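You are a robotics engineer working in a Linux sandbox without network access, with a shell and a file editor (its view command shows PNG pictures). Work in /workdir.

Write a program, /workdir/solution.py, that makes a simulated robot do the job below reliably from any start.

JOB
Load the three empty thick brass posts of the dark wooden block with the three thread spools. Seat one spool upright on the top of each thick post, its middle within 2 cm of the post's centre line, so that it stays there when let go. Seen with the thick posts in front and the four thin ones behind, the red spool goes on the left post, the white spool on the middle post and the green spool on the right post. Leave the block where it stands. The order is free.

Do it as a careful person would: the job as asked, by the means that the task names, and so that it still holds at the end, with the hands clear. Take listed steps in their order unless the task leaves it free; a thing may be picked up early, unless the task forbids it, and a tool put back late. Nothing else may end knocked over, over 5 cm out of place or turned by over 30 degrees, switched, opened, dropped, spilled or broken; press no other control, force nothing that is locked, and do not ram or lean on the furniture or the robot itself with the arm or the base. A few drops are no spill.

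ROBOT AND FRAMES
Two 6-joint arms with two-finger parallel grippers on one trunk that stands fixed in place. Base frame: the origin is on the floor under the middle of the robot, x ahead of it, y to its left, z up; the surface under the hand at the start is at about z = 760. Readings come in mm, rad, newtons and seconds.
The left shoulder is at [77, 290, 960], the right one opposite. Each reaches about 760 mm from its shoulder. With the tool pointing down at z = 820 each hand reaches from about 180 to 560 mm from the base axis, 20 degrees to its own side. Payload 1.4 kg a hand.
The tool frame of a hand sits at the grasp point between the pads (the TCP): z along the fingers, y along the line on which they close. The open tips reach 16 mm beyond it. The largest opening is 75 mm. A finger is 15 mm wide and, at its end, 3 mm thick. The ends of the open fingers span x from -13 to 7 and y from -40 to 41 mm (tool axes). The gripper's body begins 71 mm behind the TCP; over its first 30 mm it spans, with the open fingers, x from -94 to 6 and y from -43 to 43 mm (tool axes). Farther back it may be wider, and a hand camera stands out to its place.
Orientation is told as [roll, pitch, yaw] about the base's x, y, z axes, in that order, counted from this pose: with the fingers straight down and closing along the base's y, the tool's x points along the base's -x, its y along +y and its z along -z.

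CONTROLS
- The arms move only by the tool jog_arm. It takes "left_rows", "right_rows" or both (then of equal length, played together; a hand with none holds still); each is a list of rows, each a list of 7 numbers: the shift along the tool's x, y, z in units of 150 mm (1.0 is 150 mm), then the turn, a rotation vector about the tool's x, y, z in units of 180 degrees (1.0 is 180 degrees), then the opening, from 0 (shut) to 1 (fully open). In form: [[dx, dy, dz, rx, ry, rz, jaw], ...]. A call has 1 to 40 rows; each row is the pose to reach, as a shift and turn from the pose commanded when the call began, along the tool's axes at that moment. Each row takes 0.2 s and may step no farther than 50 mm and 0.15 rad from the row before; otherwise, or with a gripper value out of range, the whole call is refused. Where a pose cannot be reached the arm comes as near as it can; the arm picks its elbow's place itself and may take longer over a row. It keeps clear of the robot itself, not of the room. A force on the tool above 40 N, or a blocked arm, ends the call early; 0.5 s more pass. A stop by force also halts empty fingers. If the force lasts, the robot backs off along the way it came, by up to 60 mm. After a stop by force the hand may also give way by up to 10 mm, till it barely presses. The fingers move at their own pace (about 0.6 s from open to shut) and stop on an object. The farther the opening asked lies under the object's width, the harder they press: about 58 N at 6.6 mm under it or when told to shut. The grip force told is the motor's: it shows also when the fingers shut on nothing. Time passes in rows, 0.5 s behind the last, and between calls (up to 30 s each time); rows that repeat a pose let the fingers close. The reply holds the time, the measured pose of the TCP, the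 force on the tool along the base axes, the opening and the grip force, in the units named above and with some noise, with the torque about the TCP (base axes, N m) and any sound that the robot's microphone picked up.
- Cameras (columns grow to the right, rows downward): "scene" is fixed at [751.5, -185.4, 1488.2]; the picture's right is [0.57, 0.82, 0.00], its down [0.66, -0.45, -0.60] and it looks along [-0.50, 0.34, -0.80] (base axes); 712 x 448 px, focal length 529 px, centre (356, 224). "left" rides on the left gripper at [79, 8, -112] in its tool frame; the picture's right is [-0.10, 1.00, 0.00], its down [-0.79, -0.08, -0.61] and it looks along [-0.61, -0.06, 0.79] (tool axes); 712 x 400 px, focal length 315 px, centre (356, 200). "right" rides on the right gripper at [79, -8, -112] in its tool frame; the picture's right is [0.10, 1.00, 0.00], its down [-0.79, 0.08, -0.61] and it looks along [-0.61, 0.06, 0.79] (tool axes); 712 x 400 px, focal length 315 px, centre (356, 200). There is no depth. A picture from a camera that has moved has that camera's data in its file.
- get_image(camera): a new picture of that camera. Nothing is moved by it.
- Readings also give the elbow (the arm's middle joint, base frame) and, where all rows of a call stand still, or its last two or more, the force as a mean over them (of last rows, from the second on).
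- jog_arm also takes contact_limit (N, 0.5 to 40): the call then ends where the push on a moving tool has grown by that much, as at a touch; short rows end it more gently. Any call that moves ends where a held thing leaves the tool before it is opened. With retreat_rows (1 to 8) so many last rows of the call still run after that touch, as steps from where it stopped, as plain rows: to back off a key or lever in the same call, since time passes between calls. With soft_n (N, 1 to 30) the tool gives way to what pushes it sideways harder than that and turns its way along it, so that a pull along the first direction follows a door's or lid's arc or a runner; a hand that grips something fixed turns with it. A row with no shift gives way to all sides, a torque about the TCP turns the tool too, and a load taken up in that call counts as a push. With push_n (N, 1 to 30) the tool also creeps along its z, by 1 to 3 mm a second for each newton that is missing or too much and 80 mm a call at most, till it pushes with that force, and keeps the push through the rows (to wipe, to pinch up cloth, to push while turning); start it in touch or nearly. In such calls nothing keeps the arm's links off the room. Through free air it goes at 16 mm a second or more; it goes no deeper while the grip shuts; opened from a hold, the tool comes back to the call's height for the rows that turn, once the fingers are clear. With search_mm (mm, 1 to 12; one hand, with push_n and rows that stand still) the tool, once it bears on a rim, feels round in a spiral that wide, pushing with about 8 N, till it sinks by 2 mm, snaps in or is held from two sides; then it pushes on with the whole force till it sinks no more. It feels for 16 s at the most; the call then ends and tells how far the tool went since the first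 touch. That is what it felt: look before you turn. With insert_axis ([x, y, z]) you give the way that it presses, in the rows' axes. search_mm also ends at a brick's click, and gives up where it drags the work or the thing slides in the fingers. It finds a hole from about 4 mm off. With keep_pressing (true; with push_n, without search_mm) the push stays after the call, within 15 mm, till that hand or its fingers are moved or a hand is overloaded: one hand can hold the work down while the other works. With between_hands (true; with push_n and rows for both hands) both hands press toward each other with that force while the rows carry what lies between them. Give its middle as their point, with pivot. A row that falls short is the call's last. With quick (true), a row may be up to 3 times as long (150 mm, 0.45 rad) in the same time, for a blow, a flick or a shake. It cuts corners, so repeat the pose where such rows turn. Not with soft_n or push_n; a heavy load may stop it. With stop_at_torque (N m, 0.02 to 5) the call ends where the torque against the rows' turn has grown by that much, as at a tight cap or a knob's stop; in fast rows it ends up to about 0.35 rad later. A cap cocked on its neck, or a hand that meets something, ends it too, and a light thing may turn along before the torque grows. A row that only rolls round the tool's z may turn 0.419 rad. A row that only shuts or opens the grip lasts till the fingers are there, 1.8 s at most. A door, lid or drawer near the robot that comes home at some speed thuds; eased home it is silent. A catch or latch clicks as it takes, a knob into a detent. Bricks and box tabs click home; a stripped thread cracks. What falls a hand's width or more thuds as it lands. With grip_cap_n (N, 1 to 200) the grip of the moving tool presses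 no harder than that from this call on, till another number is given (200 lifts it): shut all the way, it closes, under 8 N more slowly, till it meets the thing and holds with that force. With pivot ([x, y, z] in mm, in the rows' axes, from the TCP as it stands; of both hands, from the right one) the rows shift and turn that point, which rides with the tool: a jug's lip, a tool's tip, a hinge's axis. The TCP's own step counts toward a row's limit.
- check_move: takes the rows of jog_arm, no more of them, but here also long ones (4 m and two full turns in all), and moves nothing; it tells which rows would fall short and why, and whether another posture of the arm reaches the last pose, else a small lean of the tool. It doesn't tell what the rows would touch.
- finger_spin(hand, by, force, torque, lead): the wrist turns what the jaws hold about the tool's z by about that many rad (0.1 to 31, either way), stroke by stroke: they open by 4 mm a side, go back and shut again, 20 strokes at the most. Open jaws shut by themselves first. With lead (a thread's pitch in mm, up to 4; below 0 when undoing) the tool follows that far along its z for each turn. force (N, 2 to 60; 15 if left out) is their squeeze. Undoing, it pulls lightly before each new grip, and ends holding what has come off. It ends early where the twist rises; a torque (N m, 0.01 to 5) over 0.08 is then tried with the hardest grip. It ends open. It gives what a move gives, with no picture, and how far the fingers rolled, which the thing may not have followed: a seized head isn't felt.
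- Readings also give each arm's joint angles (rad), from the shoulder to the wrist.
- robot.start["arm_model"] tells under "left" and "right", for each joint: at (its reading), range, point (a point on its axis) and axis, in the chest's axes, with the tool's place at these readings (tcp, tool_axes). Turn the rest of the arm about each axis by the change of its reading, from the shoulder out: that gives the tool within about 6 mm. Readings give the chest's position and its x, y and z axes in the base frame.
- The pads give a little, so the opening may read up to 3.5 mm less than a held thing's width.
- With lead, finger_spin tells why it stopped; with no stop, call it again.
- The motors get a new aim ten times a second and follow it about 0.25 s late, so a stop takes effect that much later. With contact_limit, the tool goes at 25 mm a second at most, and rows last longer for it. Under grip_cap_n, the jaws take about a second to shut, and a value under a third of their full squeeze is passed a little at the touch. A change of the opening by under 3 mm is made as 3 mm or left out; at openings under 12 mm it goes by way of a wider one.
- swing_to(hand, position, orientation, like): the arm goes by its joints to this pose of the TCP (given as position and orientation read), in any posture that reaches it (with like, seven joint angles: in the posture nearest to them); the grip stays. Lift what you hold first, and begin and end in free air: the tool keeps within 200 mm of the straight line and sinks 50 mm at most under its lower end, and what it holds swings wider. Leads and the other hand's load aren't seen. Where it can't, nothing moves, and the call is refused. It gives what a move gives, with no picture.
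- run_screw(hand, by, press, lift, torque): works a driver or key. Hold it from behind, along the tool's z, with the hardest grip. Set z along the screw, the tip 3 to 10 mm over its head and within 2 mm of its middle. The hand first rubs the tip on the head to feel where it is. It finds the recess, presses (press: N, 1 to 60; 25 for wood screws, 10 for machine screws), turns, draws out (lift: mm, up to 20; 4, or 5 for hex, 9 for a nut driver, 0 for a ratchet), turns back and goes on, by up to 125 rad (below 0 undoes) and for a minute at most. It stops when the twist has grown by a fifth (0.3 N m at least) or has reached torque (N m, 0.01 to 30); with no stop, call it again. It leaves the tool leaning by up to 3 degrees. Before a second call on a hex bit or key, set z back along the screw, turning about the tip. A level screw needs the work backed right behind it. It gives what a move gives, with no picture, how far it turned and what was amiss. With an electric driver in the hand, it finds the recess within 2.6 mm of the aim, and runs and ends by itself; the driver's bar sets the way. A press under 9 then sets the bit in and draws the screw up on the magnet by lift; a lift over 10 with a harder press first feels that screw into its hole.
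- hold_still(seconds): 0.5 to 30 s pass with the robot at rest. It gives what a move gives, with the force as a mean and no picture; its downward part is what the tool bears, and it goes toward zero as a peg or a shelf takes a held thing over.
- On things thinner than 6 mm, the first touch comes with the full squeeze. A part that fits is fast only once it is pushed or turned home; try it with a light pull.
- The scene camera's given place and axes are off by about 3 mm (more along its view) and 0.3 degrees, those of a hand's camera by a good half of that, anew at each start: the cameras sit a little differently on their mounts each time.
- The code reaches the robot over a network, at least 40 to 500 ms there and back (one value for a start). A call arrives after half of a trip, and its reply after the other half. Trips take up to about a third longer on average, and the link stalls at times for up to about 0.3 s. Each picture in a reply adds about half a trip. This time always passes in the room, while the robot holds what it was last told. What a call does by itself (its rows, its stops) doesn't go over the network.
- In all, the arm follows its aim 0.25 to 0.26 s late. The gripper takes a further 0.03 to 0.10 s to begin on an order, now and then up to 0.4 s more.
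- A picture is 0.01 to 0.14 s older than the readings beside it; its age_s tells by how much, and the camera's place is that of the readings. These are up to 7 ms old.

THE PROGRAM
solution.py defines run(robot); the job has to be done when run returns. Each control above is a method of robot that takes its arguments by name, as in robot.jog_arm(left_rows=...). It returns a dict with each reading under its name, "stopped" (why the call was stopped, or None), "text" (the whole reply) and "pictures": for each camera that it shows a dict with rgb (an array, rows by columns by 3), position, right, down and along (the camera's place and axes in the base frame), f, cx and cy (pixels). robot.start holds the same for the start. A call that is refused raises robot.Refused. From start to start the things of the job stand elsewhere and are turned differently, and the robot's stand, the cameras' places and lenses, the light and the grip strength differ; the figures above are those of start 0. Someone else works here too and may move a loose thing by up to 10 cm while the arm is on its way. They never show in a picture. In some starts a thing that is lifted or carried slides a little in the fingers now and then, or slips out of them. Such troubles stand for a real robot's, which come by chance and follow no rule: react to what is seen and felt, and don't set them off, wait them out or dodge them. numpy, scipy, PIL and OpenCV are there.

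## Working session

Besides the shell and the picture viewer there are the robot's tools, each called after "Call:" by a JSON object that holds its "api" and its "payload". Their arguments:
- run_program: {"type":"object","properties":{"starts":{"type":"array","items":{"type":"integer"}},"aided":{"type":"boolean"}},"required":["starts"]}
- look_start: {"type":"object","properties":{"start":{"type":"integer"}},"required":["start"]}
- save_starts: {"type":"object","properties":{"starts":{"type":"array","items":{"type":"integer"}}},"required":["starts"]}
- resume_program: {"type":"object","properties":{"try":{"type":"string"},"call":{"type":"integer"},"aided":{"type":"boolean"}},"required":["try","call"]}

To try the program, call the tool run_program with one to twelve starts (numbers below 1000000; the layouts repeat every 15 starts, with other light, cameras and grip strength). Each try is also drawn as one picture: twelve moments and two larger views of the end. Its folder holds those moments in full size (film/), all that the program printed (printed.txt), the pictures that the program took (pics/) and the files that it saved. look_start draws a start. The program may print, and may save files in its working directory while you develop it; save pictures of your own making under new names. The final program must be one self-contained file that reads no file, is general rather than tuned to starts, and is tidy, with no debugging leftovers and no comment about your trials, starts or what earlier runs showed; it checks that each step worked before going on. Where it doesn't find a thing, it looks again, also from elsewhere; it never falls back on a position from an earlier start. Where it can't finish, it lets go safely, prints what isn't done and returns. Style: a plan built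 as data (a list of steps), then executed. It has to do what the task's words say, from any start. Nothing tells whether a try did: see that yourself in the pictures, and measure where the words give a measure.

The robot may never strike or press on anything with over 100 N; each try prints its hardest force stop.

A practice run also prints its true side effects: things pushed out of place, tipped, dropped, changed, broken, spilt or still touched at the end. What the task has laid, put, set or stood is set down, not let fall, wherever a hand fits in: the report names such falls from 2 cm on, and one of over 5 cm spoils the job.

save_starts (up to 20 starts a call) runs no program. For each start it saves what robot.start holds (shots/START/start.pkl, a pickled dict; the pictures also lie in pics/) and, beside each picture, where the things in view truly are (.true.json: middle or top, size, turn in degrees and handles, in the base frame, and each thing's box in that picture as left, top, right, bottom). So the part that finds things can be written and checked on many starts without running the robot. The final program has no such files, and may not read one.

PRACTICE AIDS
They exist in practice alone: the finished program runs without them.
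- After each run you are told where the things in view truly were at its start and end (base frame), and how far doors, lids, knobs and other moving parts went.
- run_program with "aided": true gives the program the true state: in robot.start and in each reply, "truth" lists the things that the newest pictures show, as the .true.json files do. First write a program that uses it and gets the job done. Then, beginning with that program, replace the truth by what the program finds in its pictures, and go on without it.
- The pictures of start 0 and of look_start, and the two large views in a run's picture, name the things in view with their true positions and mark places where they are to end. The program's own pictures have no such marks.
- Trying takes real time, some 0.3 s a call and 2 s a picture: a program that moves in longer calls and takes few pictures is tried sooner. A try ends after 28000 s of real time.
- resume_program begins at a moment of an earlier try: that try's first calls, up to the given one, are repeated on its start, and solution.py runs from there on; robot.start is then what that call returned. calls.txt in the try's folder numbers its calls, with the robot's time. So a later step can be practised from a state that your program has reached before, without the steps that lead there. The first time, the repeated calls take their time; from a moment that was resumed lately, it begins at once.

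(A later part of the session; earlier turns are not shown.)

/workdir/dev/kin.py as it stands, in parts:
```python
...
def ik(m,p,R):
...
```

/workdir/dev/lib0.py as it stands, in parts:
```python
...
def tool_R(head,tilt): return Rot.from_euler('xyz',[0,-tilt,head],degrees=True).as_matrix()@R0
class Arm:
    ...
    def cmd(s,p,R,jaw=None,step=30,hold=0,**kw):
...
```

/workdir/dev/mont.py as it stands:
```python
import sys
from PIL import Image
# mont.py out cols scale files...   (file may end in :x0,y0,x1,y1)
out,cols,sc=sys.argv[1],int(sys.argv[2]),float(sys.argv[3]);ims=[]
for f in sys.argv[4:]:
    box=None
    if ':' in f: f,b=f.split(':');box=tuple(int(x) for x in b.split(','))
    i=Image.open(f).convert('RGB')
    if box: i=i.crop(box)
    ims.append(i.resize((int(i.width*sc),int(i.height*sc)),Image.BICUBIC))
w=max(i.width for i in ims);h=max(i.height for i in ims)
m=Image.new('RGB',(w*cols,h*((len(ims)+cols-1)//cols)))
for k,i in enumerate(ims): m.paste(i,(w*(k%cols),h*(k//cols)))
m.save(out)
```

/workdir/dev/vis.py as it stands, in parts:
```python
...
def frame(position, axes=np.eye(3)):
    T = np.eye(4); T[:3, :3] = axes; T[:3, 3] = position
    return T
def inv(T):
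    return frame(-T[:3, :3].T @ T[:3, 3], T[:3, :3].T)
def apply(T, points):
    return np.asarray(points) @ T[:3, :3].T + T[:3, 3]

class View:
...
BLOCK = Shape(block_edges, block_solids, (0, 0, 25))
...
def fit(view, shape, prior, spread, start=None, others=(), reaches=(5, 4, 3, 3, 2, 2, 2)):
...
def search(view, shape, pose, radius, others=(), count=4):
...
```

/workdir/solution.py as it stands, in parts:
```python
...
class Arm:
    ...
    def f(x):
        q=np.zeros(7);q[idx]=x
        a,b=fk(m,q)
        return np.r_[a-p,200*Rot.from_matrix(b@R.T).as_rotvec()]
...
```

View /tmp/a.png

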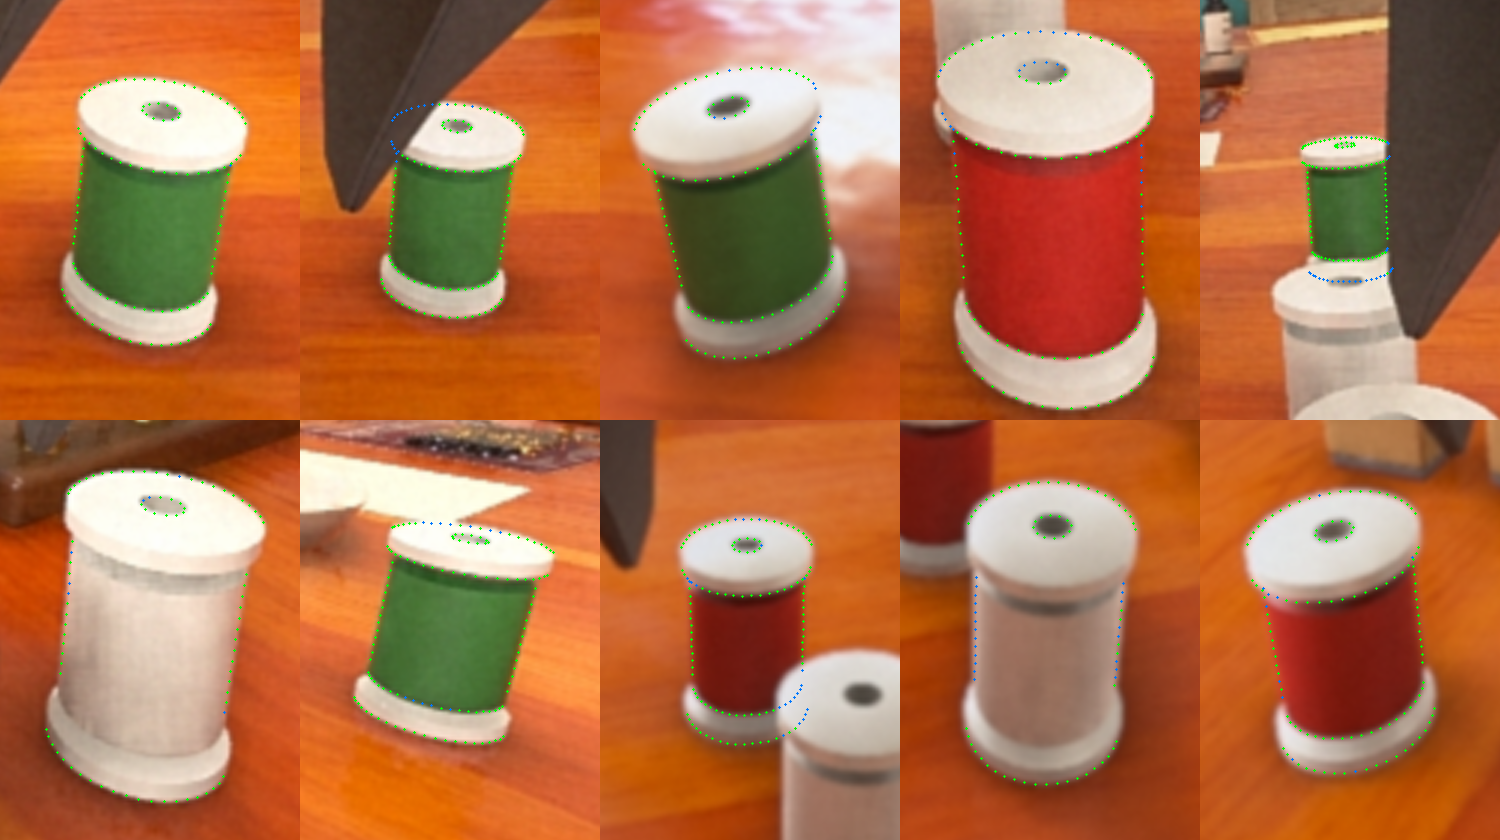

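```bash
cd /workdir; sed -i "s/^G = dict(bx.*/G = dict(bx=25.5, by=64.6, bh=13.3, fil=2.5, kx=-11., kp=42., kr=6.2, kb=4.2, kz=36.1, nx=14., np=30., nr=3.4, nb=1.4, nz=40.,/; s/^         fr=14.*/         fr=14., f0=0.8, f1=4.5, tr=12.5, t0=7.2, t1=36., f2=38.4, f3=42., hz=42.7, hr=3.1)/" dev/vis.py; cat > dev/c3.py <<'E'
import sys,pickle,time;sys.path.insert(0,'dev')
from calib import *
np.set_printoptions(precision=1,suppress=True,linewidth=170)
for d,b in (('runs/004_start11',(552,12)),('runs/003_start3',(452,-38))):
  L=pickle.load(open(d+'/log.pkl','rb'))
  B=frame([*b,760]);sp=[.08]*3+[8]*3
  for l in [l for l in L if l['tag']=='small']:
    v=View(l['pic']);c=[]
    for dz in (-8,0,8): c+=search(v,BLOCK,frame(v.axes[2]*dz)@B,30,count=2)
    T,q,H=max([fit(v,BLOCK,B,sp,start=p) for _,p in c],key=lambda x:x[1])
    post=[-11,42*(1 if l['side']=='left' else -1),36]
    print(l['side'],round(q,2),'tcp',l['p'],'rot',np.degrees(Rotation.from_matrix(T[:3,:3]).as_rotvec()),'post',apply(T,post)-apply(B,post))
E
python3 dev/c3.py
```

```text
left 0.62 tcp [538.   55.2 857.9] rot [-3.1 -2.5 -0.5] post [  0.8 -10.2   8. ]
left 0.61 tcp [544.9  53.2 860.7] rot [-3.1 -2.6 -0.5] post [ 1.4 -9.8  9.1]
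left 0.63 tcp [532.   59.  852.3] rot [-3.2 -2.7 -0.2] post [ 1.5 -8.1  8.4]
left 0.61 tcp [543.3  60.6 855.4] rot [-3.  -2.5 -0.2] post [ 2.2 -7.   7.8]
left 0.6 tcp [540.1  56.  854.1] rot [-3.1 -2.5 -0.4] post [ 0.9 -9.3  7.9]
left 0.6 tcp [533.   61.5 842.6] rot [-3.2 -2.7 -0.1] post [ 2.  -7.   7.9]
left 0.59 tcp [532.7  58.3 847. ] rot [-3.1 -2.7 -0.1] post [ 1.8 -7.4  9.1]
left 0.64 tcp [541.1  53.1 861.1] rot [-2.9 -2.4 -0.1] post [ 2.2 -7.   7.9]
left 0.61 tcp [535.  50. 858.] rot [-3.1 -2.5 -0.4] post [ 1.3 -9.6  8.7]
left 0.63 tcp [533.9  52.7 852.9] rot [-3.2 -2.7 -0.1] post [ 2.  -8.1  8.8]
left 0.6 tcp [534.6  54.8 854.1] rot [-3.2 -2.6 -0.4] post [  0.8 -10.5   8.3]
right 0.68 tcp [537.5 -30.9 857.9] rot [-1.7  0.4  0.9] post [-1.  -3.4 -2.3]
right 0.63 tcp [538.  -36.  849.8] rot [-1.7  0.2  0.7] post [ 0.6 -5.3 -2.7]
right 0.67 tcp [542.6 -29.8 855.6] rot [-1.7  0.3  0.6] post [ 0.9 -5.7 -1.4]
right 0.68 tcp [543.1 -25.6 863.9] rot [-1.8  0.3  0.6] post [ 1.1 -6.2 -1.1]
right 0.66 tcp [541.2 -27.3 857.9] rot [-1.8  0.4  0.9] post [-0.4 -4.1 -1.5]
right 0.7 tcp [539.5 -22.9 861.9] rot [-1.8  0.4  0.8] post [-0.3 -4.1 -1.6]
right 0.66 tcp [538.8 -26.9 856. ] rot [-1.6  0.3  1. ] post [-0.5 -2.8 -1.8]
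right 0.66 tcp [541.5 -27.9 856.8] rot [-1.8  0.4  1. ] post [-0.9 -3.7 -1.8]
right 0.66 tcp [539.3 -38.1 857.7] rot [-1.7  0.3  0.7] post [ 0.4 -5.9 -2.6]
right 0.65 tcp [537.  -28.6 850.7] rot [-1.7  0.2  0.8] post [ 0.  -4.  -1.8]
right 0.67 tcp [540.2 -27.9 858.9] rot [-1.8  0.4  0.9] post [-0.5 -3.7 -1.1]
left 0.64 tcp [440.7  15.5 837. ] rot [-0.2  1.6  0.4] post [0.8 4.4 1.9]
left 0.67 tcp [439.5  16.9 836.6] rot [-0.2  1.6  0.2] post [-1.   2.7  2. ]
left 0.7 tcp [438.9  14.9 848.2] rot [-0.2  1.6  0.2] post [-1.4  2.7  2. ]
left 0.65 tcp [438.6  21.9 837.3] rot [-0.2  1.5  0.5] post [0.8 4.6 1.4]
left 0.67 tcp [446.1  16.2 847.6] rot [-0.1  1.7  0.4] post [0.6 5.  1.4]
left 0.65 tcp [440.1  16.6 834.6] rot [-0.2  1.6  0.3] post [0.5 3.8 1.6]
left 0.67 tcp [438.   15.8 833.6] rot [-0.3  1.5  0.2] post [-0.6  2.2  2.5]
left 0.65 tcp [446.5  20.  839.4] rot [-0.2  1.6  0.5] post [0.9 4.7 1.4]
left 0.69 tcp [447.1  10.3 852.4] rot [-0.   1.7  0.5] post [0.5 5.2 1.9]
left 0.62 tcp [453.5  13.8 840.6] rot [-0.2  1.8  0.5] post [0.7 4.5 1.7]
right 0.56 tcp [446.6 -58.7 857.3] rot [-0.6 -0.6 -0.6] post [-1.   1.9  1.4]
right 0.53 tcp [443.  -65.4 852. ] rot [-0.4 -0.7 -0.9] post [0.3 0.2 0.9]
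right 0.56 tcp [433.4 -54.  849.6] rot [-0.5 -0.5 -0.7] post [-0.9  1.7  2.2]
right 0.54 tcp [441.8 -62.9 849.8] rot [-0.5 -0.5 -0.8] post [ 0.1 -0.4  1. ]
right 0.55 tcp [433.  -57.7 855.3] rot [-0.6 -0.6 -0.6] post [-1.   1.7  1. ]
right 0.53 tcp [440.8 -60.1 847.9] rot [-0.5 -0.6 -0.7] post [-0.9  1.7  1.6]
right 0.57 tcp [442.7 -53.8 850.1] rot [-0.3 -0.4 -0.9] post [-0.6  0.7  1.1]
right 0.53 tcp [438.5 -59.6 846.9] rot [-0.4 -0.5 -0.8] post [-0.2  0.7  1.1]
right 0.52 tcp [435.3 -62.1 847.3] rot [-0.5 -0.7 -0.9] post [0.1 0.  1.6]
right 0.52 tcp [439.6 -61.7 848.9] rot [-0.5 -0.7 -0.7] post [-0.5  1.2  1.3]
```

```bash
cd /workdir; cat > dev/f1.py <<'E'
import sys,pickle;sys.path.insert(0,'dev')
from vis import *
np.set_printoptions(precision=1,suppress=True,linewidth=170)
R0=np.diag([-1.,1,-1])
for s in (1,4):
  st=pickle.load(open(f'shots/{s}/start.pkl','rb'))
  v=View(st['pictures']['left']);T=frame(st['left_position'],Rotation.from_euler('xyz',st['left_orientation']).as_matrix()@R0)
  e=apply(inv(T),v.eye);A=v.axes@T[:3,:3]
  def bp(u,w,ax,val):
    d=np.r_[(np.array([u,w])-v.centre)/v.f,1]@A;return e+d*(val-e[ax])/d[ax]
  print(e)
  if s==1:
    for p in [(273,163),(278,172),(280,200),(279,250),(279,290),(279,345),(250,215),(230,260),(208,305)]: print('inner',p,bp(*p,1,-37.5))
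    for p in [(442,150),(437,165),(441,200),(448,250),(456,302),(480,220),(522,296)]: print('inner2',p,bp(*p,1,37.5))
    for p in [(270,166),(262,180),(235,212),(200,240),(165,278),(130,315),(446,151),(462,175),(490,198),(540,232),(575,265),(600,295)]: print('outer',p,bp(*p,0,3))
E
python3 dev/f1.py; python3 dev/mont.py /tmp/a.png 2 2.4 shots/1/pics/000_left.png:110,140,400,400 shots/9/pics/000_scene.png:230,0,480,200
```

```text
[  78.1    8.5 -112.5]
inner (273, 163) [  4.9 -37.5  15.5]
inner (278, 172) [ -2.2 -37.5  18.6]
inner (280, 200) [-13.  -37.5  10. ]
inner (279, 250) [-26.9 -37.5 -10.4]
inner (279, 290) [-38.  -37.5 -24.6]
inner (279, 345) [-52.2 -37.5 -42.8]
inner (250, 215) [  6.4 -37.5 -23.9]
inner (230, 260) [  7.3 -37.5 -46.5]
inner (208, 305) [  8.8 -37.5 -63.4]
inner2 (442, 150) [12.6 37.5  0.8]
inner2 (437, 165) [ 1.4 37.5  7.3]
inner2 (441, 200) [-9.2 37.5 -4.3]
inner2 (448, 250) [-21.9  37.5 -21.9]
inner2 (456, 302) [-32.9  37.5 -39.2]
inner2 (480, 220) [ 16.7  37.5 -46.6]
inner2 (522, 296) [ 19.3  37.5 -73.2]
outer (270, 166) [  3.  -39.6  16.1]
outer (262, 180) [  3.  -40.7   4.4]
outer (235, 212) [  3.  -46.4 -17.2]
outer (200, 240) [  3.  -54.8 -31.8]
outer (165, 278) [  3.  -59.7 -48.3]
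outer (130, 315) [  3.  -63.8 -61.1]
outer (446, 151) [ 3.  43.3 16.2]
outer (462, 175) [ 3.  45.2 -4.2]
outer (490, 198) [  3.   51.1 -20.4]
outer (540, 232) [  3.   60.4 -39.4]
outer (575, 265) [  3.   63.8 -53.3]
outer (600, 295) [  3.   64.7 -63.3]
[  78.     7.2 -112.7]
```

View /tmp/a.png

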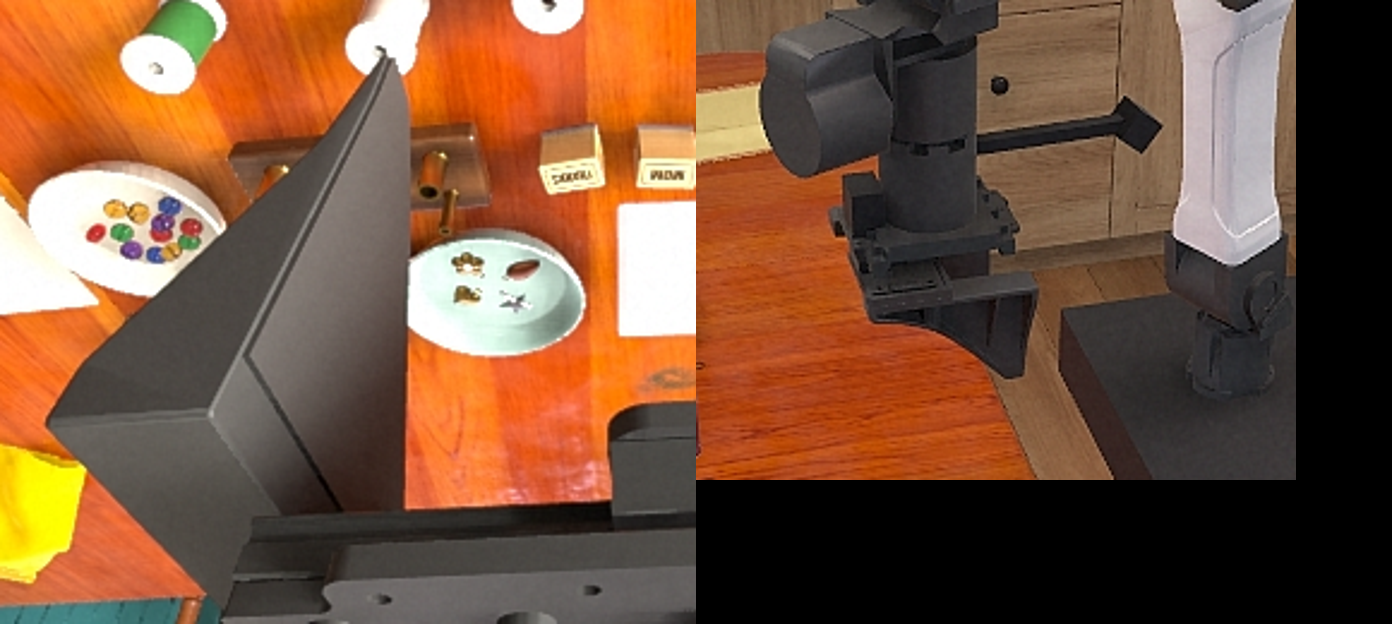

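```bash
cd /workdir; cat dev/lib0.py > solution.py; sed -n '/^def fk/,/^if __name/p' dev/kin.py | head -n -1 >> solution.py; cat >> solution.py <<'E'
from scipy.optimize import least_squares
def run(robot):
    M=robot.start['arm_model']
    L=Arm(robot,'left');Rr=Arm(robot,'right')
    b=np.array([552,12.])
    A,O,sg=L,Rr,1
    O.cmd([280,-330*sg,1000],tool_R(0,0))
    A.cmd([b[0]-60,b[1]+20*sg,920],tool_R(-30*sg,35))
    R=tool_R(-85*sg,35)
    c=np.array([b[0]-11,b[1]+42*sg,870])
    A.cmd(c,R)
    out=open('out.txt','w')
    def show(tag):
        q=np.array(A.rep['left_joint angles'])[[0,1,3,4,5,6]]
        print(tag,A.rep['time'],A.p-A.cp,np.round((q-ik(M['left'],A.cp,A.cR)[0])*1000).astype(int),file=out)
    show('s')
    for k in range(5): A.cmd(c,R);show('zero')
    for k in range(10): A.cmd(c+[0,0,.2*(k%2)],R);show('tiny')
    for k in range(8): A.cmd(c+[0,0,.2*(k%2)],R,hold=4);show('tinyhold')
    for k in range(8): A.cmd(c+[0,0,-3*(k+1)],R);show('down')
    A.cmd(c,R)
    for k in range(8): A.cmd(c+[0,0,-3*(k+1)],R,step=.75);show('downslow')
    for k in range(6):
        A.cmd(c,R);A.cmd(c+[0,0,-25],R,step=5);show('rep')
    out.close()
E
```

```text
(no output)
```

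Call:
{"api": "run_program", "payload": {"starts": [11]}}

```text
start 11: the program ran to its end; ended at 70 s after 55 calls; force stops 0; side effects: none; picture: runs/005_start11/film.png
truly, at the start (base frame, mm): thread spool middle [480.0, 26.0, 781.0], turned -89.0 degrees; stick pin stand middle [552.0, 12.0, 780.0], turned -90.0 degrees; thread spool middle [459.0, -50.0, 781.0], turned -147.0 degrees; thread spool middle [467.0, -122.0, 781.0], turned -108.0 degrees; rubber stamp middle [545.0, 125.0, 774.0], turned -84.0 degrees; glass bead middle [562.0, -133.0, 768.0], turned -90.0 degrees; rubber stamp middle [549.0, 173.0, 774.0], turned -98.0 degrees; glass bead middle [564.0, -120.0, 770.0], turned 11.0 degrees; glass bead middle [577.0, -152.0, 770.0], turned -55.0 degrees; glass bead middle [563.0, -102.0, 768.0], turned -90.0 degrees; glass bead middle [573.0, -110.0, 770.0], turned 69.0 degrees; bead dish middle [575.0, -125.0, 770.0], turned -90.0 degrees; glass bead middle [581.0, -139.0, 768.0], turned -90.0 degrees; rubber stamp middle [545.0, 221.0, 774.0], turned -87.0 degrees; glass bead middle [584.0, -117.0, 768.0], turned -90.0 degrees; glass bead middle [594.0, -139.0, 770.0], turned 38.0 degrees
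truly, at the end (base frame, mm): thread spool middle [480.0, 26.0, 781.0], turned -89.0 degrees; stick pin stand middle [552.0, 12.0, 780.0], turned -90.0 degrees; thread spool middle [459.0, -50.0, 781.0], turned -147.0 degrees; thread spool middle [467.0, -122.0, 781.0], turned -108.0 degrees; rubber stamp middle [545.0, 125.0, 774.0], turned -84.0 degrees; pin clutch middle [593.0, -4.0, 763.0], turned -90.0 degrees; flower charm middle [637.0, 52.0, 766.0], turned -61.0 degrees; pin clutch middle [589.0, -21.0, 763.0], turned -87.0 degrees; leaf charm middle [644.0, 82.0, 765.0], turned -151.0 degrees; rubber stamp middle [549.0, 173.0, 774.0], turned -98.0 degrees; pin clutch middle [590.0, -42.0, 763.0], turned -81.0 degrees; charm dish middle [655.0, 62.0, 770.0], turned -90.0 degrees; heart charm middle [665.0, 44.0, 765.0], turned 29.0 degrees; star charm middle [673.0, 72.0, 765.0], turned 119.0 degrees; stick pin blank middle [635.0, -4.0, 763.0], turned -90.0 degrees; stick pin blank middle [631.0, -18.0, 763.0], turned -87.0 degrees
truly, parts that move: tassel chain turns from 0 (shut) to 75 (open) degrees: 0 at the start, 0 to 0 on the way, 0 at the end; tassel chain turns from 0 (shut) to 75 (open) degrees: 0 at the start, 0 to 0 on the way, 0 at the end; tassel chain turns from 0 (shut) to 75 (open) degrees: 0 at the start, 0 to 0 on the way, 0 at the end; tassel chain turns from 0 (shut) to 75 (open) degrees: 0 at the start, 0 to 0 on the way, 0 at the end; clasp swivel turns from 0 (shut) to 360 (open) degrees: 0 at the start, 0 to 0 on the way, 0 at the end; tassel chain turns from 0 (shut) to 75 (open) degrees: 0 at the start, 0 to 0 on the way, 0 at the end
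```

```bash
cd /workdir; cat runs/005*/out.txt
```

```text
s 6.2 [ 0.1 -1.9  5.3] [  5 -17  11 -11   7   7]
zero 7.1 [ 0.2 -1.7  5.5] [  5 -17  11 -11   7   7]
zero 8.0 [ 0.3 -1.7  5.5] [  5 -17  11 -11   7   7]
zero 8.9 [ 0.3 -1.7  5.5] [  5 -17  11 -11   7   7]
zero 9.8 [ 0.3 -1.6  5.5] [  5 -17  11 -11   7   7]
zero 10.7 [ 0.4 -1.6  5.5] [  5 -17   9 -11   7   7]
tiny 11.6 [ 0.4 -1.6  5.5] [  5 -16   9 -11   7   7]
tiny 12.6 [ 0.4 -1.6  5.3] [  5 -16  10 -12   7   7]
tiny 13.4 [ 0.5 -1.6  5.5] [  5 -16   9  -9   7   7]
tiny 14.3 [ 0.5 -1.6  5.3] [  5 -16  10 -10   7   7]
tiny 15.3 [ 0.5 -1.6  5.5] [  5 -16   9  -9   7   7]
tiny 16.2 [ 0.6 -1.5  5.5] [  5 -16   9 -10   7   7]
tiny 17.1 [ 0.4 -1.7  5.4] [  5 -16   8  -9   7   7]
tiny 18.0 [ 0.4 -1.2  4.5] [  3 -14  10 -10   7   6]
tiny 18.9 [ 0.3 -1.3  4.8] [  5 -14   9  -9   7   6]
tiny 19.8 [ 0.4 -1.3  4.6] [  5 -14  10 -10   7   6]
tinyhold 21.5 [ 0.3 -1.1  4.5] [  3 -14   8  -7   7   6]
tinyhold 23.2 [-0.4 -0.6  4.3] [  3 -14  10  -6   7   6]
tinyhold 25.0 [-0.3 -0.7  4.5] [  3 -14   8  -4   7   6]
tinyhold 26.7 [-0.3 -0.7  4.2] [  3 -14   9  -5   7   6]
tinyhold 28.4 [-0.3 -0.6  4.3] [  3 -14   8  -4   7   6]
tinyhold 30.2 [-0.3 -0.5  4.1] [  3 -14   9  -5   7   6]
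tinyhold 31.9 [-0.3 -0.5  4.3] [  3 -14   8  -4   7   6]
tinyhold 33.6 [-0.4 -0.9  4. ] [  5 -14   9  -6   7   6]
down 34.7 [ 0.4 -1.1  6.9] [  3 -12  -2   0   7   6]
down 35.7 [ 1.  -1.   7.9] [  3 -13  -5   3   7   6]
down 36.6 [ 0.7 -1.   7.9] [  3 -12  -6   5   7   6]
down 37.5 [ 1.6 -1.2  9.2] [  3 -13 -11   7   7   6]
down 38.4 [ 1.7 -1.   8.6] [  3 -12  -8   5   7   6]
down 39.3 [ 1.4 -1.3  9.2] [  3 -14  -8   7   7   6]
down 40.2 [ 1.6 -1.5  9.4] [  3 -14  -9   5   7   6]
down 41.1 [ 0.8 -1.4  7. ] [  3 -13  -3   1   7   6]
downslow 43.5 [ 0.8 -0.5  5. ] [ 3 -7 -7  4  7  6]
downslow 45.0 [-0.8 -0.2  1.6] [ 3 -6  4 -1  7  6]
downslow 46.6 [-0.2 -0.5  2.6] [ 3 -7  3  0  7  6]
downslow 48.1 [ 0.2 -0.8  4.6] [ 3 -9 -3  4  7  6]
downslow 49.6 [ 0.3 -0.9  4.7] [ 5 -8 -1  1  7  6]
downslow 51.1 [ 1.1 -1.2  6.9] [  3 -10  -8   5   7   6]
downslow 52.6 [ 0.2 -0.7  4.5] [  3 -11   2  -2   7   6]
downslow 54.2 [ 0.9 -1.2  6. ] [  3 -13   1  -1   7   6]
rep 56.8 [ 1.3 -1.3  7.9] [  3 -11  -9   7   7   6]
rep 59.4 [ 0.9 -1.6  7.8] [  5  -9 -11  10   7   6]
rep 62.0 [ 1.  -1.4  7. ] [ 3 -9 -9  5  7  6]
rep 64.6 [ 0.3 -0.6  5. ] [ 3 -9 -2  3  7  6]
rep 67.1 [ 0.  -0.5  4.8] [ 3 -9 -1  3  7  6]
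rep 69.7 [ 2.  -1.5  8.2] [  3  -7 -18  12   7   6]
```

```bash
cd /workdir; cat > dev/p1_vision.py <<'E'
"""Seat the three thread spools on the thick brass posts of the wooden block.

A spool is more than twice as wide as the post that it has to balance on, and the arms' readings
are off by more than that leaves room for. So the scene camera only tells roughly where things are.
Every grip and every set-down is then steered by the hand's own camera, by fitting the outlines of
the spool and of the block to its picture. Lengths are in mm, angles in rad, poses are 4x4 matrices.
"""
from collections import namedtuple

import cv2
import numpy as np
from scipy.spatial.transform import Rotation

TABLE_Z = 760.0
WORK_AREA = ((170.0, 720.0), (-420.0, 420.0))

# The block's frame: origin under its middle, x from the thick posts to the thin ones, y to the left.
BLOCK_HALF = np.array([25.5, 64.6, 0.0])
BLOCK_HEIGHT, BLOCK_FILLET = 13.3, 2.5
Tube = namedtuple("Tube", "x y radius bore top")
POST = {colour: Tube(-11.0, y, 6.2, 4.2, 36.1)
        for colour, y in (("red", 42.0), ("white", 0.0), ("green", -42.0))}
TUBES = list(POST.values()) + [Tube(14.0, y, 3.4, 1.4, 40.0) for y in (45.0, 15.0, -15.0, -45.0)]

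# A spool's frame: origin in the middle of its foot, z along its axis. Both ends look alike.
SPOOL_HEIGHT, SPOOL_RADIUS, THREAD_RADIUS, HOLE_RADIUS = 42.7, 14.0, 12.5, 3.1
FLANGE_FACE, FLANGE_BACK, THREAD_START = 0.7, 4.3, 7.0
MIDDLE = np.array([0.0, 0.0, SPOOL_HEIGHT / 2])

UP = np.array([0.0, 0.0, 1.0])
DEG = np.pi / 180


# ---------------------------------------------------------------- geometry

def unit(v):
    return v / np.maximum(np.linalg.norm(v, axis=-1, keepdims=True), 1e-9)


def turn(vector):
    return cv2.Rodrigues(np.array(vector, float))[0]


def turn_vector(axes):
    return Rotation.from_matrix(axes).as_rotvec()


def frame(position=(0, 0, 0), axes=np.eye(3)):
    pose = np.eye(4)
    pose[:3, :3], pose[:3, 3] = axes, position
    return pose


def inverse(pose):
    return frame(-pose[:3, :3].T @ pose[:3, 3], pose[:3, :3].T)


def apply(pose, points):
    return np.asarray(points, float) @ pose[:3, :3].T + pose[:3, 3]


def frame_along(position, z, x=(1.0, 0.0, 0.0)):
    """The frame with this z axis whose x axis is as near to the given one as it can be."""
    y = unit(np.cross(z, x))
    return frame(position, np.column_stack([np.cross(y, unit(z)), y, unit(z)]))


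def angle_between(a, b):
    return float(np.arccos(np.clip(unit(a) @ unit(b), -1, 1)))


def difference(pose, other, point=(0, 0, 0)):
    """The turn, and the shift of the given point, that lead from other to pose."""
    return np.r_[turn_vector(pose[:3, :3] @ other[:3, :3].T), apply(pose, point) - apply(other, point)]


def displaced(pose, change, point=(0, 0, 0)):
    """The pose after a turn about the given point and a shift: the reverse of difference."""
    about, axes = apply(pose, point), turn(change[:3])
    return frame(about + change[3:] - axes @ about, axes) @ pose


# ---------------------------------------------------------------- outlines of the things
# An outline is an array with a row for each sample: its place, the edge's direction, the outward
# direction and the cue, which tells how red, green and blue change outwards (zero: in any way).

ANY_CHANGE = (0.0, 0.0, 0.0)
BRIGHTER = (0.9, 0.9, 0.0)
REDDER = (1.2, 0.0, 0.0)
WHITER = (0.0, 0.3, 0.7)
LESS_WHITE = (0.0, -0.3, -0.7)


def rim(centre, radius, cue, count):
    a = (np.arange(count) + 0.5) * 2 * np.pi / count
    cos, sin, zero = np.cos(a), np.sin(a), np.zeros(count)
    out = np.column_stack([cos, sin, zero])
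    return np.column_stack([centre + radius * out, -sin, cos, zero, out, np.tile(cue, (count, 1))])


def flanks(eye, start, end, radius, cue, count, faces=()):
    """A cylinder's silhouette; with faces, only where it rounds the corner between them."""
    start, end = np.array(start, float), np.array(end, float)
    along = unit(end - start)
    sight = eye - start - along * ((eye - start) @ along)
    sine = min(radius / max(np.linalg.norm(sight), 1e-6), 0.9)
    across = np.cross(along, unit(sight)) * np.sqrt(1 - sine ** 2)
    line = start + (np.arange(count)[:, None] + 0.5) / count * (end - start)
    rows = [np.hstack([line + radius * out, np.tile(np.r_[along, out, cue], (count, 1))])
            for out in (unit(sight) * sine + across, unit(sight) * sine - across)
            if all(out @ face > 0 for face in faces)]
    return np.vstack(rows + [np.zeros((0, 12))])


class Block:
    pivot = np.array([0.0, 0.0, 25.0])
    solids = [(t.x, t.y, t.radius, BLOCK_HEIGHT, t.top) for t in TUBES]

    @staticmethod
    def edges(eye):
        rows = []
        for t in TUBES:
            top, count = (t.x, t.y, t.top), round(3.2 * t.radius)
            rows += [rim(top, t.bore, BRIGHTER, count), rim(top, t.radius, ANY_CHANGE, count),
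                     flanks(eye, (t.x, t.y, BLOCK_HEIGHT + 3), top - UP, t.radius, ANY_CHANGE, 7)]
        half = BLOCK_HALF - BLOCK_FILLET
        for out in np.array([(1, 0, 0), (-1, 0, 0), (0, 1, 0), (0, -1, 0)], float):
            along = np.cross(UP, out) * (half - 2)
            for z, face in ((BLOCK_HEIGHT - BLOCK_FILLET, UP), (BLOCK_FILLET, -UP)):
                middle = out * half + z * UP
                rows.append(flanks(eye, middle - along, middle + along, BLOCK_FILLET, REDDER,
                                   round(np.linalg.norm(along) / 2.5), (out, face)))
        return np.vstack(rows)


class Spool:
    pivot = MIDDLE
    solids = [(0, 0, SPOOL_RADIUS, FLANGE_FACE, FLANGE_BACK),
              (0, 0, THREAD_RADIUS, FLANGE_BACK, SPOOL_HEIGHT - FLANGE_BACK),
              (0, 0, SPOOL_RADIUS, SPOOL_HEIGHT - FLANGE_BACK, SPOOL_HEIGHT - FLANGE_FACE)]

    def __init__(self, colour):
        self.colour = colour

    def edges(self, eye):
        def half_rim(z, radius, cue, near):
            ring = rim((0, 0, z), radius, cue, 48)
            facing = np.sum(unit((eye - ring[:, :3]) * (1, 1, 0)) * ring[:, 6:9], 1)
            return ring[facing > 0.1] if near else ring[facing < -0.1]

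        white = self.colour == "white"
        low, high = FLANGE_FACE, SPOOL_HEIGHT - FLANGE_FACE
        rows = [flanks(eye, UP * (THREAD_START + 2), UP * (SPOOL_HEIGHT - THREAD_START - 2),
                       THREAD_RADIUS, LESS_WHITE if white else ANY_CHANGE, 14),
                half_rim(low, SPOOL_RADIUS, LESS_WHITE, eye[2] > low),
                half_rim(high, SPOOL_RADIUS, LESS_WHITE, eye[2] < high)]
        for end, inward in ((0.0, 1), (SPOOL_HEIGHT, -1)):
            depth = (eye[2] - end) * inward
            if depth < -15:
                rows.append(rim((0, 0, end), HOLE_RADIUS, WHITER, 12))
            if not white and depth < -5:
                rows.append(half_rim(end + inward * FLANGE_BACK, SPOOL_RADIUS, LESS_WHITE, True))
            if not white and depth > 25:
                rows.append(half_rim(end + inward * THREAD_START, THREAD_RADIUS, WHITER, True))
        return np.vstack(rows)


BLOCK = Block()
SPOOL = {colour: Spool(colour) for colour in POST}


def hidden(eye, points, solids, slack):
    """Which points lie behind one of the upright cylinders, shrunk by slack."""
    ray = points - eye
    rise = np.where(np.abs(ray[:, 2]) < 1e-6, 1e-6, ray[:, 2])
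    result = np.zeros(len(points), bool)
    for x, y, radius, bottom, top in solids:
        a, b = (bottom + slack - eye[2]) / rise, (top - slack - eye[2]) / rise
        first, last = np.maximum(np.minimum(a, b), 0), np.minimum(np.maximum(a, b), 1)
        axis = np.array([x, y]) - eye[:2]
        nearest = np.clip(ray[:, :2] @ axis / (np.sum(ray[:, :2] ** 2, 1) + 1e-9), first, last)
        miss = np.linalg.norm(ray[:, :2] * nearest[:, None] - axis, axis=1)
        result |= (first < last) & (miss < radius - slack)
    return result


# ---------------------------------------------------------------- fitting outlines to pictures

Match = namedtuple("Match", "pose quality")


def spread(tilt, spin, across, height):
    """How far a pose may be from its guess: turns (degrees) and shifts, along the base's axes."""
    return np.array([tilt * DEG, tilt * DEG, spin * DEG, across, across, height])


class View:
    """A picture with its camera. `error` is how far from their true poses things may appear in it."""

    def __init__(self, picture, error):
        left, _, right = np.linalg.svd(np.array([picture[k] for k in ("right", "down", "along")], float))
        self.axes = left @ right
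        self.eye = np.array(picture["position"], float)
        self.focal = picture["f"]
        self.centre = np.array([picture["cx"], picture["cy"]]) - 0.5
        self.rgb = cv2.GaussianBlur(np.asarray(picture["rgb"], np.float32), (0, 0), 0.6)
        self.soft = cv2.GaussianBlur(self.rgb, (0, 0), 1.0)
        self.size = np.array(self.rgb.shape[1::-1])
        self.blind = np.zeros(self.rgb.shape[:2], np.uint8)
        self.error = error

    def project(self, points):
        seen = (points - self.eye) @ self.axes.T
        return seen[..., :2] / np.maximum(seen[..., 2:], 1.0) * self.focal + self.centre

    def mask(self, points):
        """Ignore the part of the picture that the convex body with these corners covers."""
        corners = np.clip(self.project(points), -5000, 5000).astype(np.int32)
        cv2.fillConvexPoly(self.blind, cv2.convexHull(corners), 1)

    def shows(self, pixels):
        inside = np.all((pixels >= 3) & (pixels < self.size - 4), axis=-1)
        index = np.clip(np.rint(pixels), 0, self.size - 1).astype(int)
        return inside & (self.blind[index[..., 1], index[..., 0]] == 0)

    def sample(self, pixels, soft=False):
        return cv2.remap(self.soft if soft else self.rgb, pixels.astype(np.float32), None,
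                         cv2.INTER_LINEAR, borderMode=cv2.BORDER_REPLICATE)

    def unhidden(self, points, others):
        keep = self.shows(self.project(points))
        for shape, pose in others:
            back = inverse(pose)
            keep &= ~hidden(apply(back, self.eye), apply(back, points), shape.solids, -1.0)
        return keep

    def outline(self, shape, pose, others):
        """The visible samples of a shape's outline: places, pixels, outward normals and cues."""
        eye = apply(inverse(pose), self.eye)
        edges = shape.edges(eye)
        edges = edges[~hidden(eye, edges[:, :3], shape.solids, 0.3)]
        edges = edges[self.unhidden(apply(pose, edges[:, :3]), others)]
        points = apply(pose, edges[:, :3])
        pixels = self.project(points)
        along, out = (self.project(points + 0.1 * edges[:, k:k + 3] @ pose[:3, :3].T) - pixels for k in (3, 6))
        normals = unit(along)[:, ::-1] * (1, -1)
        normals *= np.sign(np.sum(normals * out, 1))[:, None]
        return points, pixels, normals, edges[:, 9:]

    def nearest_edges(self, pixels, normals, cues, reach):
        """For each sample, how far along its normal the best edge lies, and how distinct that is."""
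        steps = np.arange(-reach - 1.5, reach + 1.6, 0.5)
        profile = self.sample(pixels[:, None] + steps[:, None] * normals[:, None])
        strength = edge_strength(profile[:, 4:] - profile[:, :-4], cues)
        before, here, after, steps = strength[:, :-2], strength[:, 1:-1], strength[:, 2:], steps[3:-3]
        merit = ((here >= before) & (here > after)) * np.tanh(here / 50) * np.exp(-0.75 * (steps / reach) ** 2)
        best = np.arange(len(pixels)), np.argmax(merit, 1)
        a, b, c = before[best], here[best], after[best]
        shift = steps[best[1]] + 0.25 * np.clip((c - a) / np.maximum(2 * b - a - c, 1e-6), -1, 1)
        return shift, (merit[best] > 0) * np.tanh(np.maximum(b - 4, 0) / 25)

    def fit(self, shape, start, guess, freedom, others=(), reaches=(5, 4, 3, 2, 2, 2)):
        """Pull the outline onto the picture's edges. The quality is the share of it that meets one."""
        pose, stiffness = start, freedom ** -2.0
        for reach in reaches:
            points, pixels, normals, cues = self.outline(shape, pose, others)
            if len(points) < 30:
                return Match(pose, 0.0)
            shift, weight = self.nearest_edges(pixels, normals, cues, reach)
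            slope = np.column_stack([10 * np.sum(normals * (self.project(points + 0.1 * axis) - pixels), 1)
                                     for axis in np.eye(3)])
            slope = np.hstack([np.cross(points - apply(pose, shape.pivot), slope), slope])
            pull, change = stiffness * difference(pose, guess, shape.pivot), np.zeros(6)
            for scale in (reach / 2, reach / 3, reach / 4):
                weighted = slope.T * weight / (1 + ((shift - slope @ change) / scale) ** 2) ** 2
                change = np.linalg.solve(weighted @ slope + np.diag(stiffness), weighted @ shift - pull)
            pose = displaced(pose, change, shape.pivot)
        return Match(pose, float(np.mean(weight / (1 + ((shift - slope @ change) / 0.8) ** 2))))

    def slide(self, shape, pose, distance, others=(), count=2):
        """The best places for the outline when it is slid across the picture by up to distance."""
        points, pixels, normals, cues = (a[::2] for a in self.outline(shape, pose, others))
        if len(points) < 15:
            return []
        scale = (points.mean(0) - self.eye) @ self.axes[2] / self.focal
        steps = np.arange(-round(distance / scale / 1.5), round(distance / scale / 1.5) + 1) * 1.5
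        grid = np.stack(np.meshgrid(steps, steps), -1).reshape(-1, 2)
        at, out = pixels[:, None] + grid, 1.5 * normals[:, None]
        strength = edge_strength(self.sample(at + out, True) - self.sample(at - out, True), cues)
        score = np.tanh(strength / 40).mean(0).reshape(len(steps), -1).astype(np.float32)
        peaks = np.flatnonzero(score == cv2.dilate(score, np.ones((5, 5))))
        return [Match(frame(grid[k] @ self.axes[:2] * scale) @ pose, score.flat[k])
                for k in peaks[np.argsort(-score.flat[peaks])][:count]]

    def locate(self, shape, guess, freedom, distance, others=(), starts=None, fits=3):
        """The best match near the guess, searched for from the starts (or at three depths)."""
        if starts is None:
            sight = unit(apply(guess, shape.pivot) - self.eye)
            starts = [frame(sight * distance * k) @ guess for k in (0, -0.6, 0.6)]
        rough = [m for start in starts for m in self.slide(shape, start, distance, others)]
        rough = sorted(rough, key=lambda m: -m.quality)[:fits]
        return best_of(self.fit(shape, m.pose, guess, freedom, others) for m in rough)

    def from_above(self, height):
        """The level plane at this height over the work area, on a 2 mm grid: places, colours, validity."""
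        x, y = np.meshgrid(*(np.arange(*limits, 2.0) for limits in WORK_AREA), indexing="ij")
        places = np.dstack([x, y, np.full_like(x, TABLE_Z + height)])
        pixels = self.project(places)
        return places, self.sample(pixels), self.shows(pixels)


def edge_strength(step, cues):
    signed = np.einsum("nkc,nc->nk", step, cues.astype(np.float32))
    return np.where(cues.any(1)[:, None], signed, 0.7 * np.sqrt(np.einsum("nkc,nkc->nk", step, step)))


def best_of(matches):
    return max(matches, key=lambda m: m.quality, default=Match(None, 0.0))


# ---------------------------------------------------------------- finding things on the table

SCENE_ERROR = spread(0.5, 0.5, 5, 2)
HAND_ERROR = spread(3, 3, 8, 7)


def strongest(score, count, apart):
    """The indices of the highest peaks of a map that lie at least `apart` cells from each other."""
    score = score.astype(np.float32)
    peaks = np.argwhere((score == cv2.dilate(score, np.ones((2 * apart + 1,) * 2))) & (score > 0))
    return sorted(map(tuple, peaks), key=lambda cell: -score[cell])[:count]


def contrast(image, inner, outer):
    """A map's mean over the inner cells minus its mean over the outer ones, about every cell."""
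    kernel = (inner / inner.sum() - outer / outer.sum()).astype(np.float32)
    return cv2.filter2D(image.astype(np.float32), -1, kernel, borderType=cv2.BORDER_REPLICATE)


def woodiness(rgb):
    """1 for the table's bare orange wood, 0 for what is grey, dark or of another colour."""
    red, green, blue = np.moveaxis(rgb, -1, 0)
    return np.clip((red - blue - 50) / 60, 0, 1) * np.clip((green - blue + 2) / 12, 0, 1)


def find_block(view, others=()):
    """Search the whole table for a dull oblong, then tell by its posts whether it is the block."""
    places, rgb, valid = view.from_above(BLOCK_HEIGHT)
    dull = (1 - woodiness(rgb)) * np.clip((200 - rgb.min(-1)) / 60, 0, 1) * valid
    cells = np.stack(np.meshgrid(*[np.arange(-44, 45) * 2.0] * 2, [0.0], indexing="ij"), -1)[:, :, 0]
    yaws = np.arange(0, 180, 7.5) * DEG
    scores = []
    for yaw in yaws:
        beyond = (np.abs(cells @ turn(UP * yaw)) - BLOCK_HALF)[..., :2].max(-1)
        scores.append(contrast(dull, beyond < 0, (beyond > 5) & (beyond < 18)))
    yaw_at, matches = yaws[np.argmax(scores, 0)], []
    for cell in strongest(np.max(scores, 0), 4, 12):
        for about in (0, np.pi):
            guess = frame(places[cell] * (1, 1, 0) + UP * TABLE_Z, turn(UP * (yaw_at[cell] + about)))
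            starts = [guess @ frame(axes=turn(UP * k * DEG)) for k in (-8, -4, 0, 4, 8)]
            freedom = np.maximum(view.error, spread(0, 10, 15, 0))
            matches.append(view.locate(BLOCK, guess, freedom, 16, others, starts, 2))
    return best_of(matches)


def spool_colour(view, pose, others=()):
    """The colour of the thread of a spool at this pose, or None if that doesn't look like a spool."""
    eye = apply(inverse(pose), view.eye)

    def colours(heights, radius):
        rings = np.vstack([rim(UP * z, radius, ANY_CHANGE, 32) for z in heights])
        facing = np.sum(unit((eye - rings[:, :3]) * (1, 1, 0)) * rings[:, 6:9], 1) > 0.6
        points = rings[(facing | (radius < THREAD_RADIUS)) & ~hidden(eye, rings[:, :3], Spool.solids, 0.1), :3]
        points = apply(pose, points)
        points = points[view.unhidden(points, others)]
        return view.sample(view.project(points)[None])[0] if len(points) > 5 else None

    thread = colours(np.linspace(THREAD_START + 3, SPOOL_HEIGHT - THREAD_START - 5, 6), THREAD_RADIUS)
    flange = colours((0.0, SPOOL_HEIGHT), 8.5)
    if flange is None:
        flange = colours((2.5, SPOOL_HEIGHT - 2.5), SPOOL_RADIUS)
    if thread is None or flange is None:
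        return None
    white = np.median(flange, 0)
    if white.min() < 0.55 * white.max() or white.max() < 100:
        return None
    red, green, blue = (thread / white).T
    votes = {"red": (red > 2 * green) & (red > 0.3) & (blue > 0.55 * green),
             "green": (green > 1.1 * red) & (green > 1.15 * blue),
             "white": (np.minimum(green, blue) > 0.62 * red) & (blue > 0.4) & (red > 0.85 * green)}
    return next((colour for colour, vote in votes.items() if vote.mean() > 0.7), None)


def standing_at(place):
    return frame((place[0], place[1], TABLE_Z))


def lying_at(place, heading):
    axis = np.array([np.cos(heading), np.sin(heading), 0.0])
    middle = np.array([place[0], place[1], TABLE_Z + SPOOL_RADIUS])
    return frame_along(middle - axis * MIDDLE[2], axis, UP)


def find_spools(view, colours, others=()):
    """Search the whole table for the spools of these colours, standing or lying."""
    radius = np.hypot(*np.meshgrid(*[np.arange(-20, 21) * 2.0] * 2))
    found = {}

    def consider(starts, freedom):
        for colour in colours:
            for rough in sorted((m for s in starts for m in view.slide(SPOOL[colour], s, 12, others, 1)),
                                key=lambda m: -m.quality)[:2]:
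                if rough.quality < 0.3 or spool_colour(view, rough.pose, others) != colour:
                    continue
                guess = frame((TABLE_Z + starts[0][2, 3] - TABLE_Z - rough.pose[2, 3]) * unit(
                    rough.pose[:3, 3] - view.eye) / unit(rough.pose[:3, 3] - view.eye)[2]) @ rough.pose
                match = view.fit(SPOOL[colour], guess, guess, freedom, others, (3, 2, 2, 2))
                if match.quality > SPOOL_FOUND and spool_colour(view, match.pose, others) == colour:
                    found[colour] = best_of([match, found.get(colour, match)])

    places, rgb, valid = view.from_above(SPOOL_HEIGHT)
    whiteness = rgb.min(-1) * valid
    for cell in strongest(contrast(whiteness, (radius > 5) & (radius < 13), (radius > 17) & (radius < 24)), 10, 7):
        consider([standing_at(places[cell])], np.maximum(view.error, spread(0, 0, 10, 0)))
    if any(colour not in found or found[colour].quality < SPOOL_SURE for colour in colours):
        places, rgb, valid = view.from_above(SPOOL_RADIUS)
        for cell in strongest(contrast((1 - woodiness(rgb)) * valid, radius < 18, (radius > 28) & (radius < 38)), 14, 8):
            consider([lying_at(places[cell], k * 15 * DEG) for k in range(12)], np.maximum(view.error, spread(0, 15, 10, 0)))
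    return found

SPOOL_FOUND, SPOOL_SURE = 0.5, 0.7
E
cat > dev/t_scene.py <<'E'
import sys,pickle,time,json,glob;sys.path.insert(0,'dev')
from p1_vision import *
np.set_printoptions(precision=1,suppress=True,linewidth=190)
for s in [int(a) for a in sys.argv[1:]]:
    st=pickle.load(open(f'shots/{s}/start.pkl','rb'));T=json.load(open(f'shots/{s}/pics/000_scene.true.json'))['things']
    v=View(st['pictures']['scene'],SCENE_ERROR);t=time.time()
    b=find_block(v);t1=time.time();f=find_spools(v,list(POST),[(BLOCK,b.pose)]);t2=time.time()
    tb=[x for x in T if 'stand' in x['name']][0];ts=sorted([x['centre'] for x in T if 'spool' in x['name']],key=lambda c:-c[1])
    o=f"{s} B {b.quality:.2f} {apply(b.pose,[0,0,20])-tb['centre']} {np.degrees(turn_vector(b.pose[:3,:3]))[2]-tb['yaw']-90:.1f} |"
    for c,tc in zip(POST,ts):
        o+=f" {c} {f[c].quality:.2f} {apply(f[c].pose,MIDDLE)-tc}{'' if f[c].pose[2,2]>.9 else 'LYING'}" if c in f else f' {c} MISSING'
    print(o,f'{t1-t:.1f} {t2-t1:.1f}')
E
python3 dev/t_scene.py $(seq 0 14)
```

```text
0 B 0.65 [2.8 0.8 0.6] 0.6 | red 0.89 [1.6 2.1 0.3] white 0.80 [2.1 1.5 0.7] green 0.90 [1.8 1.  0.5] 2.0 0.2
1 B 0.72 [-2.2  5.2 -0.9] 0.6 | red 0.89 [-2.9  4.2 -0.2] white 0.93 [-1.6  4.7  0.1] green 0.90 [-1.1  4.8 -0.4] 1.7 0.2
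2 B 0.69 [ 2.4 -2.6 -0. ] -0.1 | red 0.87 [ 3.  -2.8  0.1] white 0.85 [ 3.1 -2.5  0.2] green 0.87 [ 2.7 -1.7  0. ] 1.7 0.2
3 B 0.73 [ 1.7 -3.6  0.7] -0.2 | red 0.85 [ 1.3 -3.   0.6] white 0.88 [ 1.3 -3.1  0.6] green 0.86 [ 0.8 -3.5  0.3] 1.6 0.2
4 B 0.73 [0.5 2.5 0.1] -0.0 | red 0.91 [-0.1  3.3  0.1] white 0.96 [0.2 3.2 0.4] green 0.94 [-0.6  2.9  0.1] 1.7 0.2
5 B 0.78 [-3.3  4.4  0.2] 0.2 | red 0.91 [-5.1  5.3 -0. ] white 0.81 [-4.7  5.1  0.1] green 0.85 [-4.8  4.4 -0.1] 1.7 0.2
6 B 0.70 [ 2.2 -0.1  0.1] 0.0 | red 0.84 [2.3 0.4 0.5] white 0.88 [2.7 0.7 0.7] green 0.88 [2.4 0.4 0.8] 1.6 0.2
7 B 0.66 [-2.3 -0.5  0.6] -0.5 | red 0.85 [-2.5  0.5  0.3] white 0.92 [-2.4  0.3  0.7] green 0.87 [-3.1  0.1  0.4] 1.7 0.2
8 B 0.77 [0.9 0.3 0.8] -0.5 | red 0.86 [-0.8  2.3  0.1] white 0.80 [-1.4  1.7  0.1] green 0.91 [-2.6  1.  -0.1] 1.5 0.2
9 B 0.60 [-3.8 -1.7  0.2] -0.5 | red 0.89 [-3.9 -2.7  0.1] white 0.92 [-4.3 -3.2  0.3] green 0.82 [-4.6 -3.7  0.2] 1.6 0.2
10 B 0.62 [ 3.7  0.4 -1. ] -0.1 | red 0.79 [5.3 0.7 0.4] white 0.80 [4.9 0.9 0.3] green 0.84 [5.4 2.4 0.5] 1.6 0.2
11 B 0.75 [-2.  -2.7 -0.3] -0.0 | red 0.87 [-3.  -2.3 -0.7] white 0.90 [-2.6 -2.   0.2] green 0.91 [-3.5 -2.3 -0.3] 1.6 0.2
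12 B 0.66 [-2.8  0.4  0.8] -0.2 | red 0.84 [-4.8  2.   0.7] white 0.85 [-4.5  1.5  0.8] green 0.87 [-4.9  0.6  0.7] 1.6 0.2
13 B 0.76 [-1.7  0.1 -0.8] 0.3 | red 0.91 [-1.9 -0.2 -0.1] white 0.90 [-1.   0.2  0.3] green 0.92 [-1.2  0.1 -0.3] 1.7 0.2
14 B 0.81 [-0.  -1.7  0.6] -0.1 | red 0.92 [-1.5 -1.2 -0.3] white 0.93 [-1.1 -1.3  0. ] green 0.92 [-1.4 -1.5 -0.3] 1.6 0.2
```

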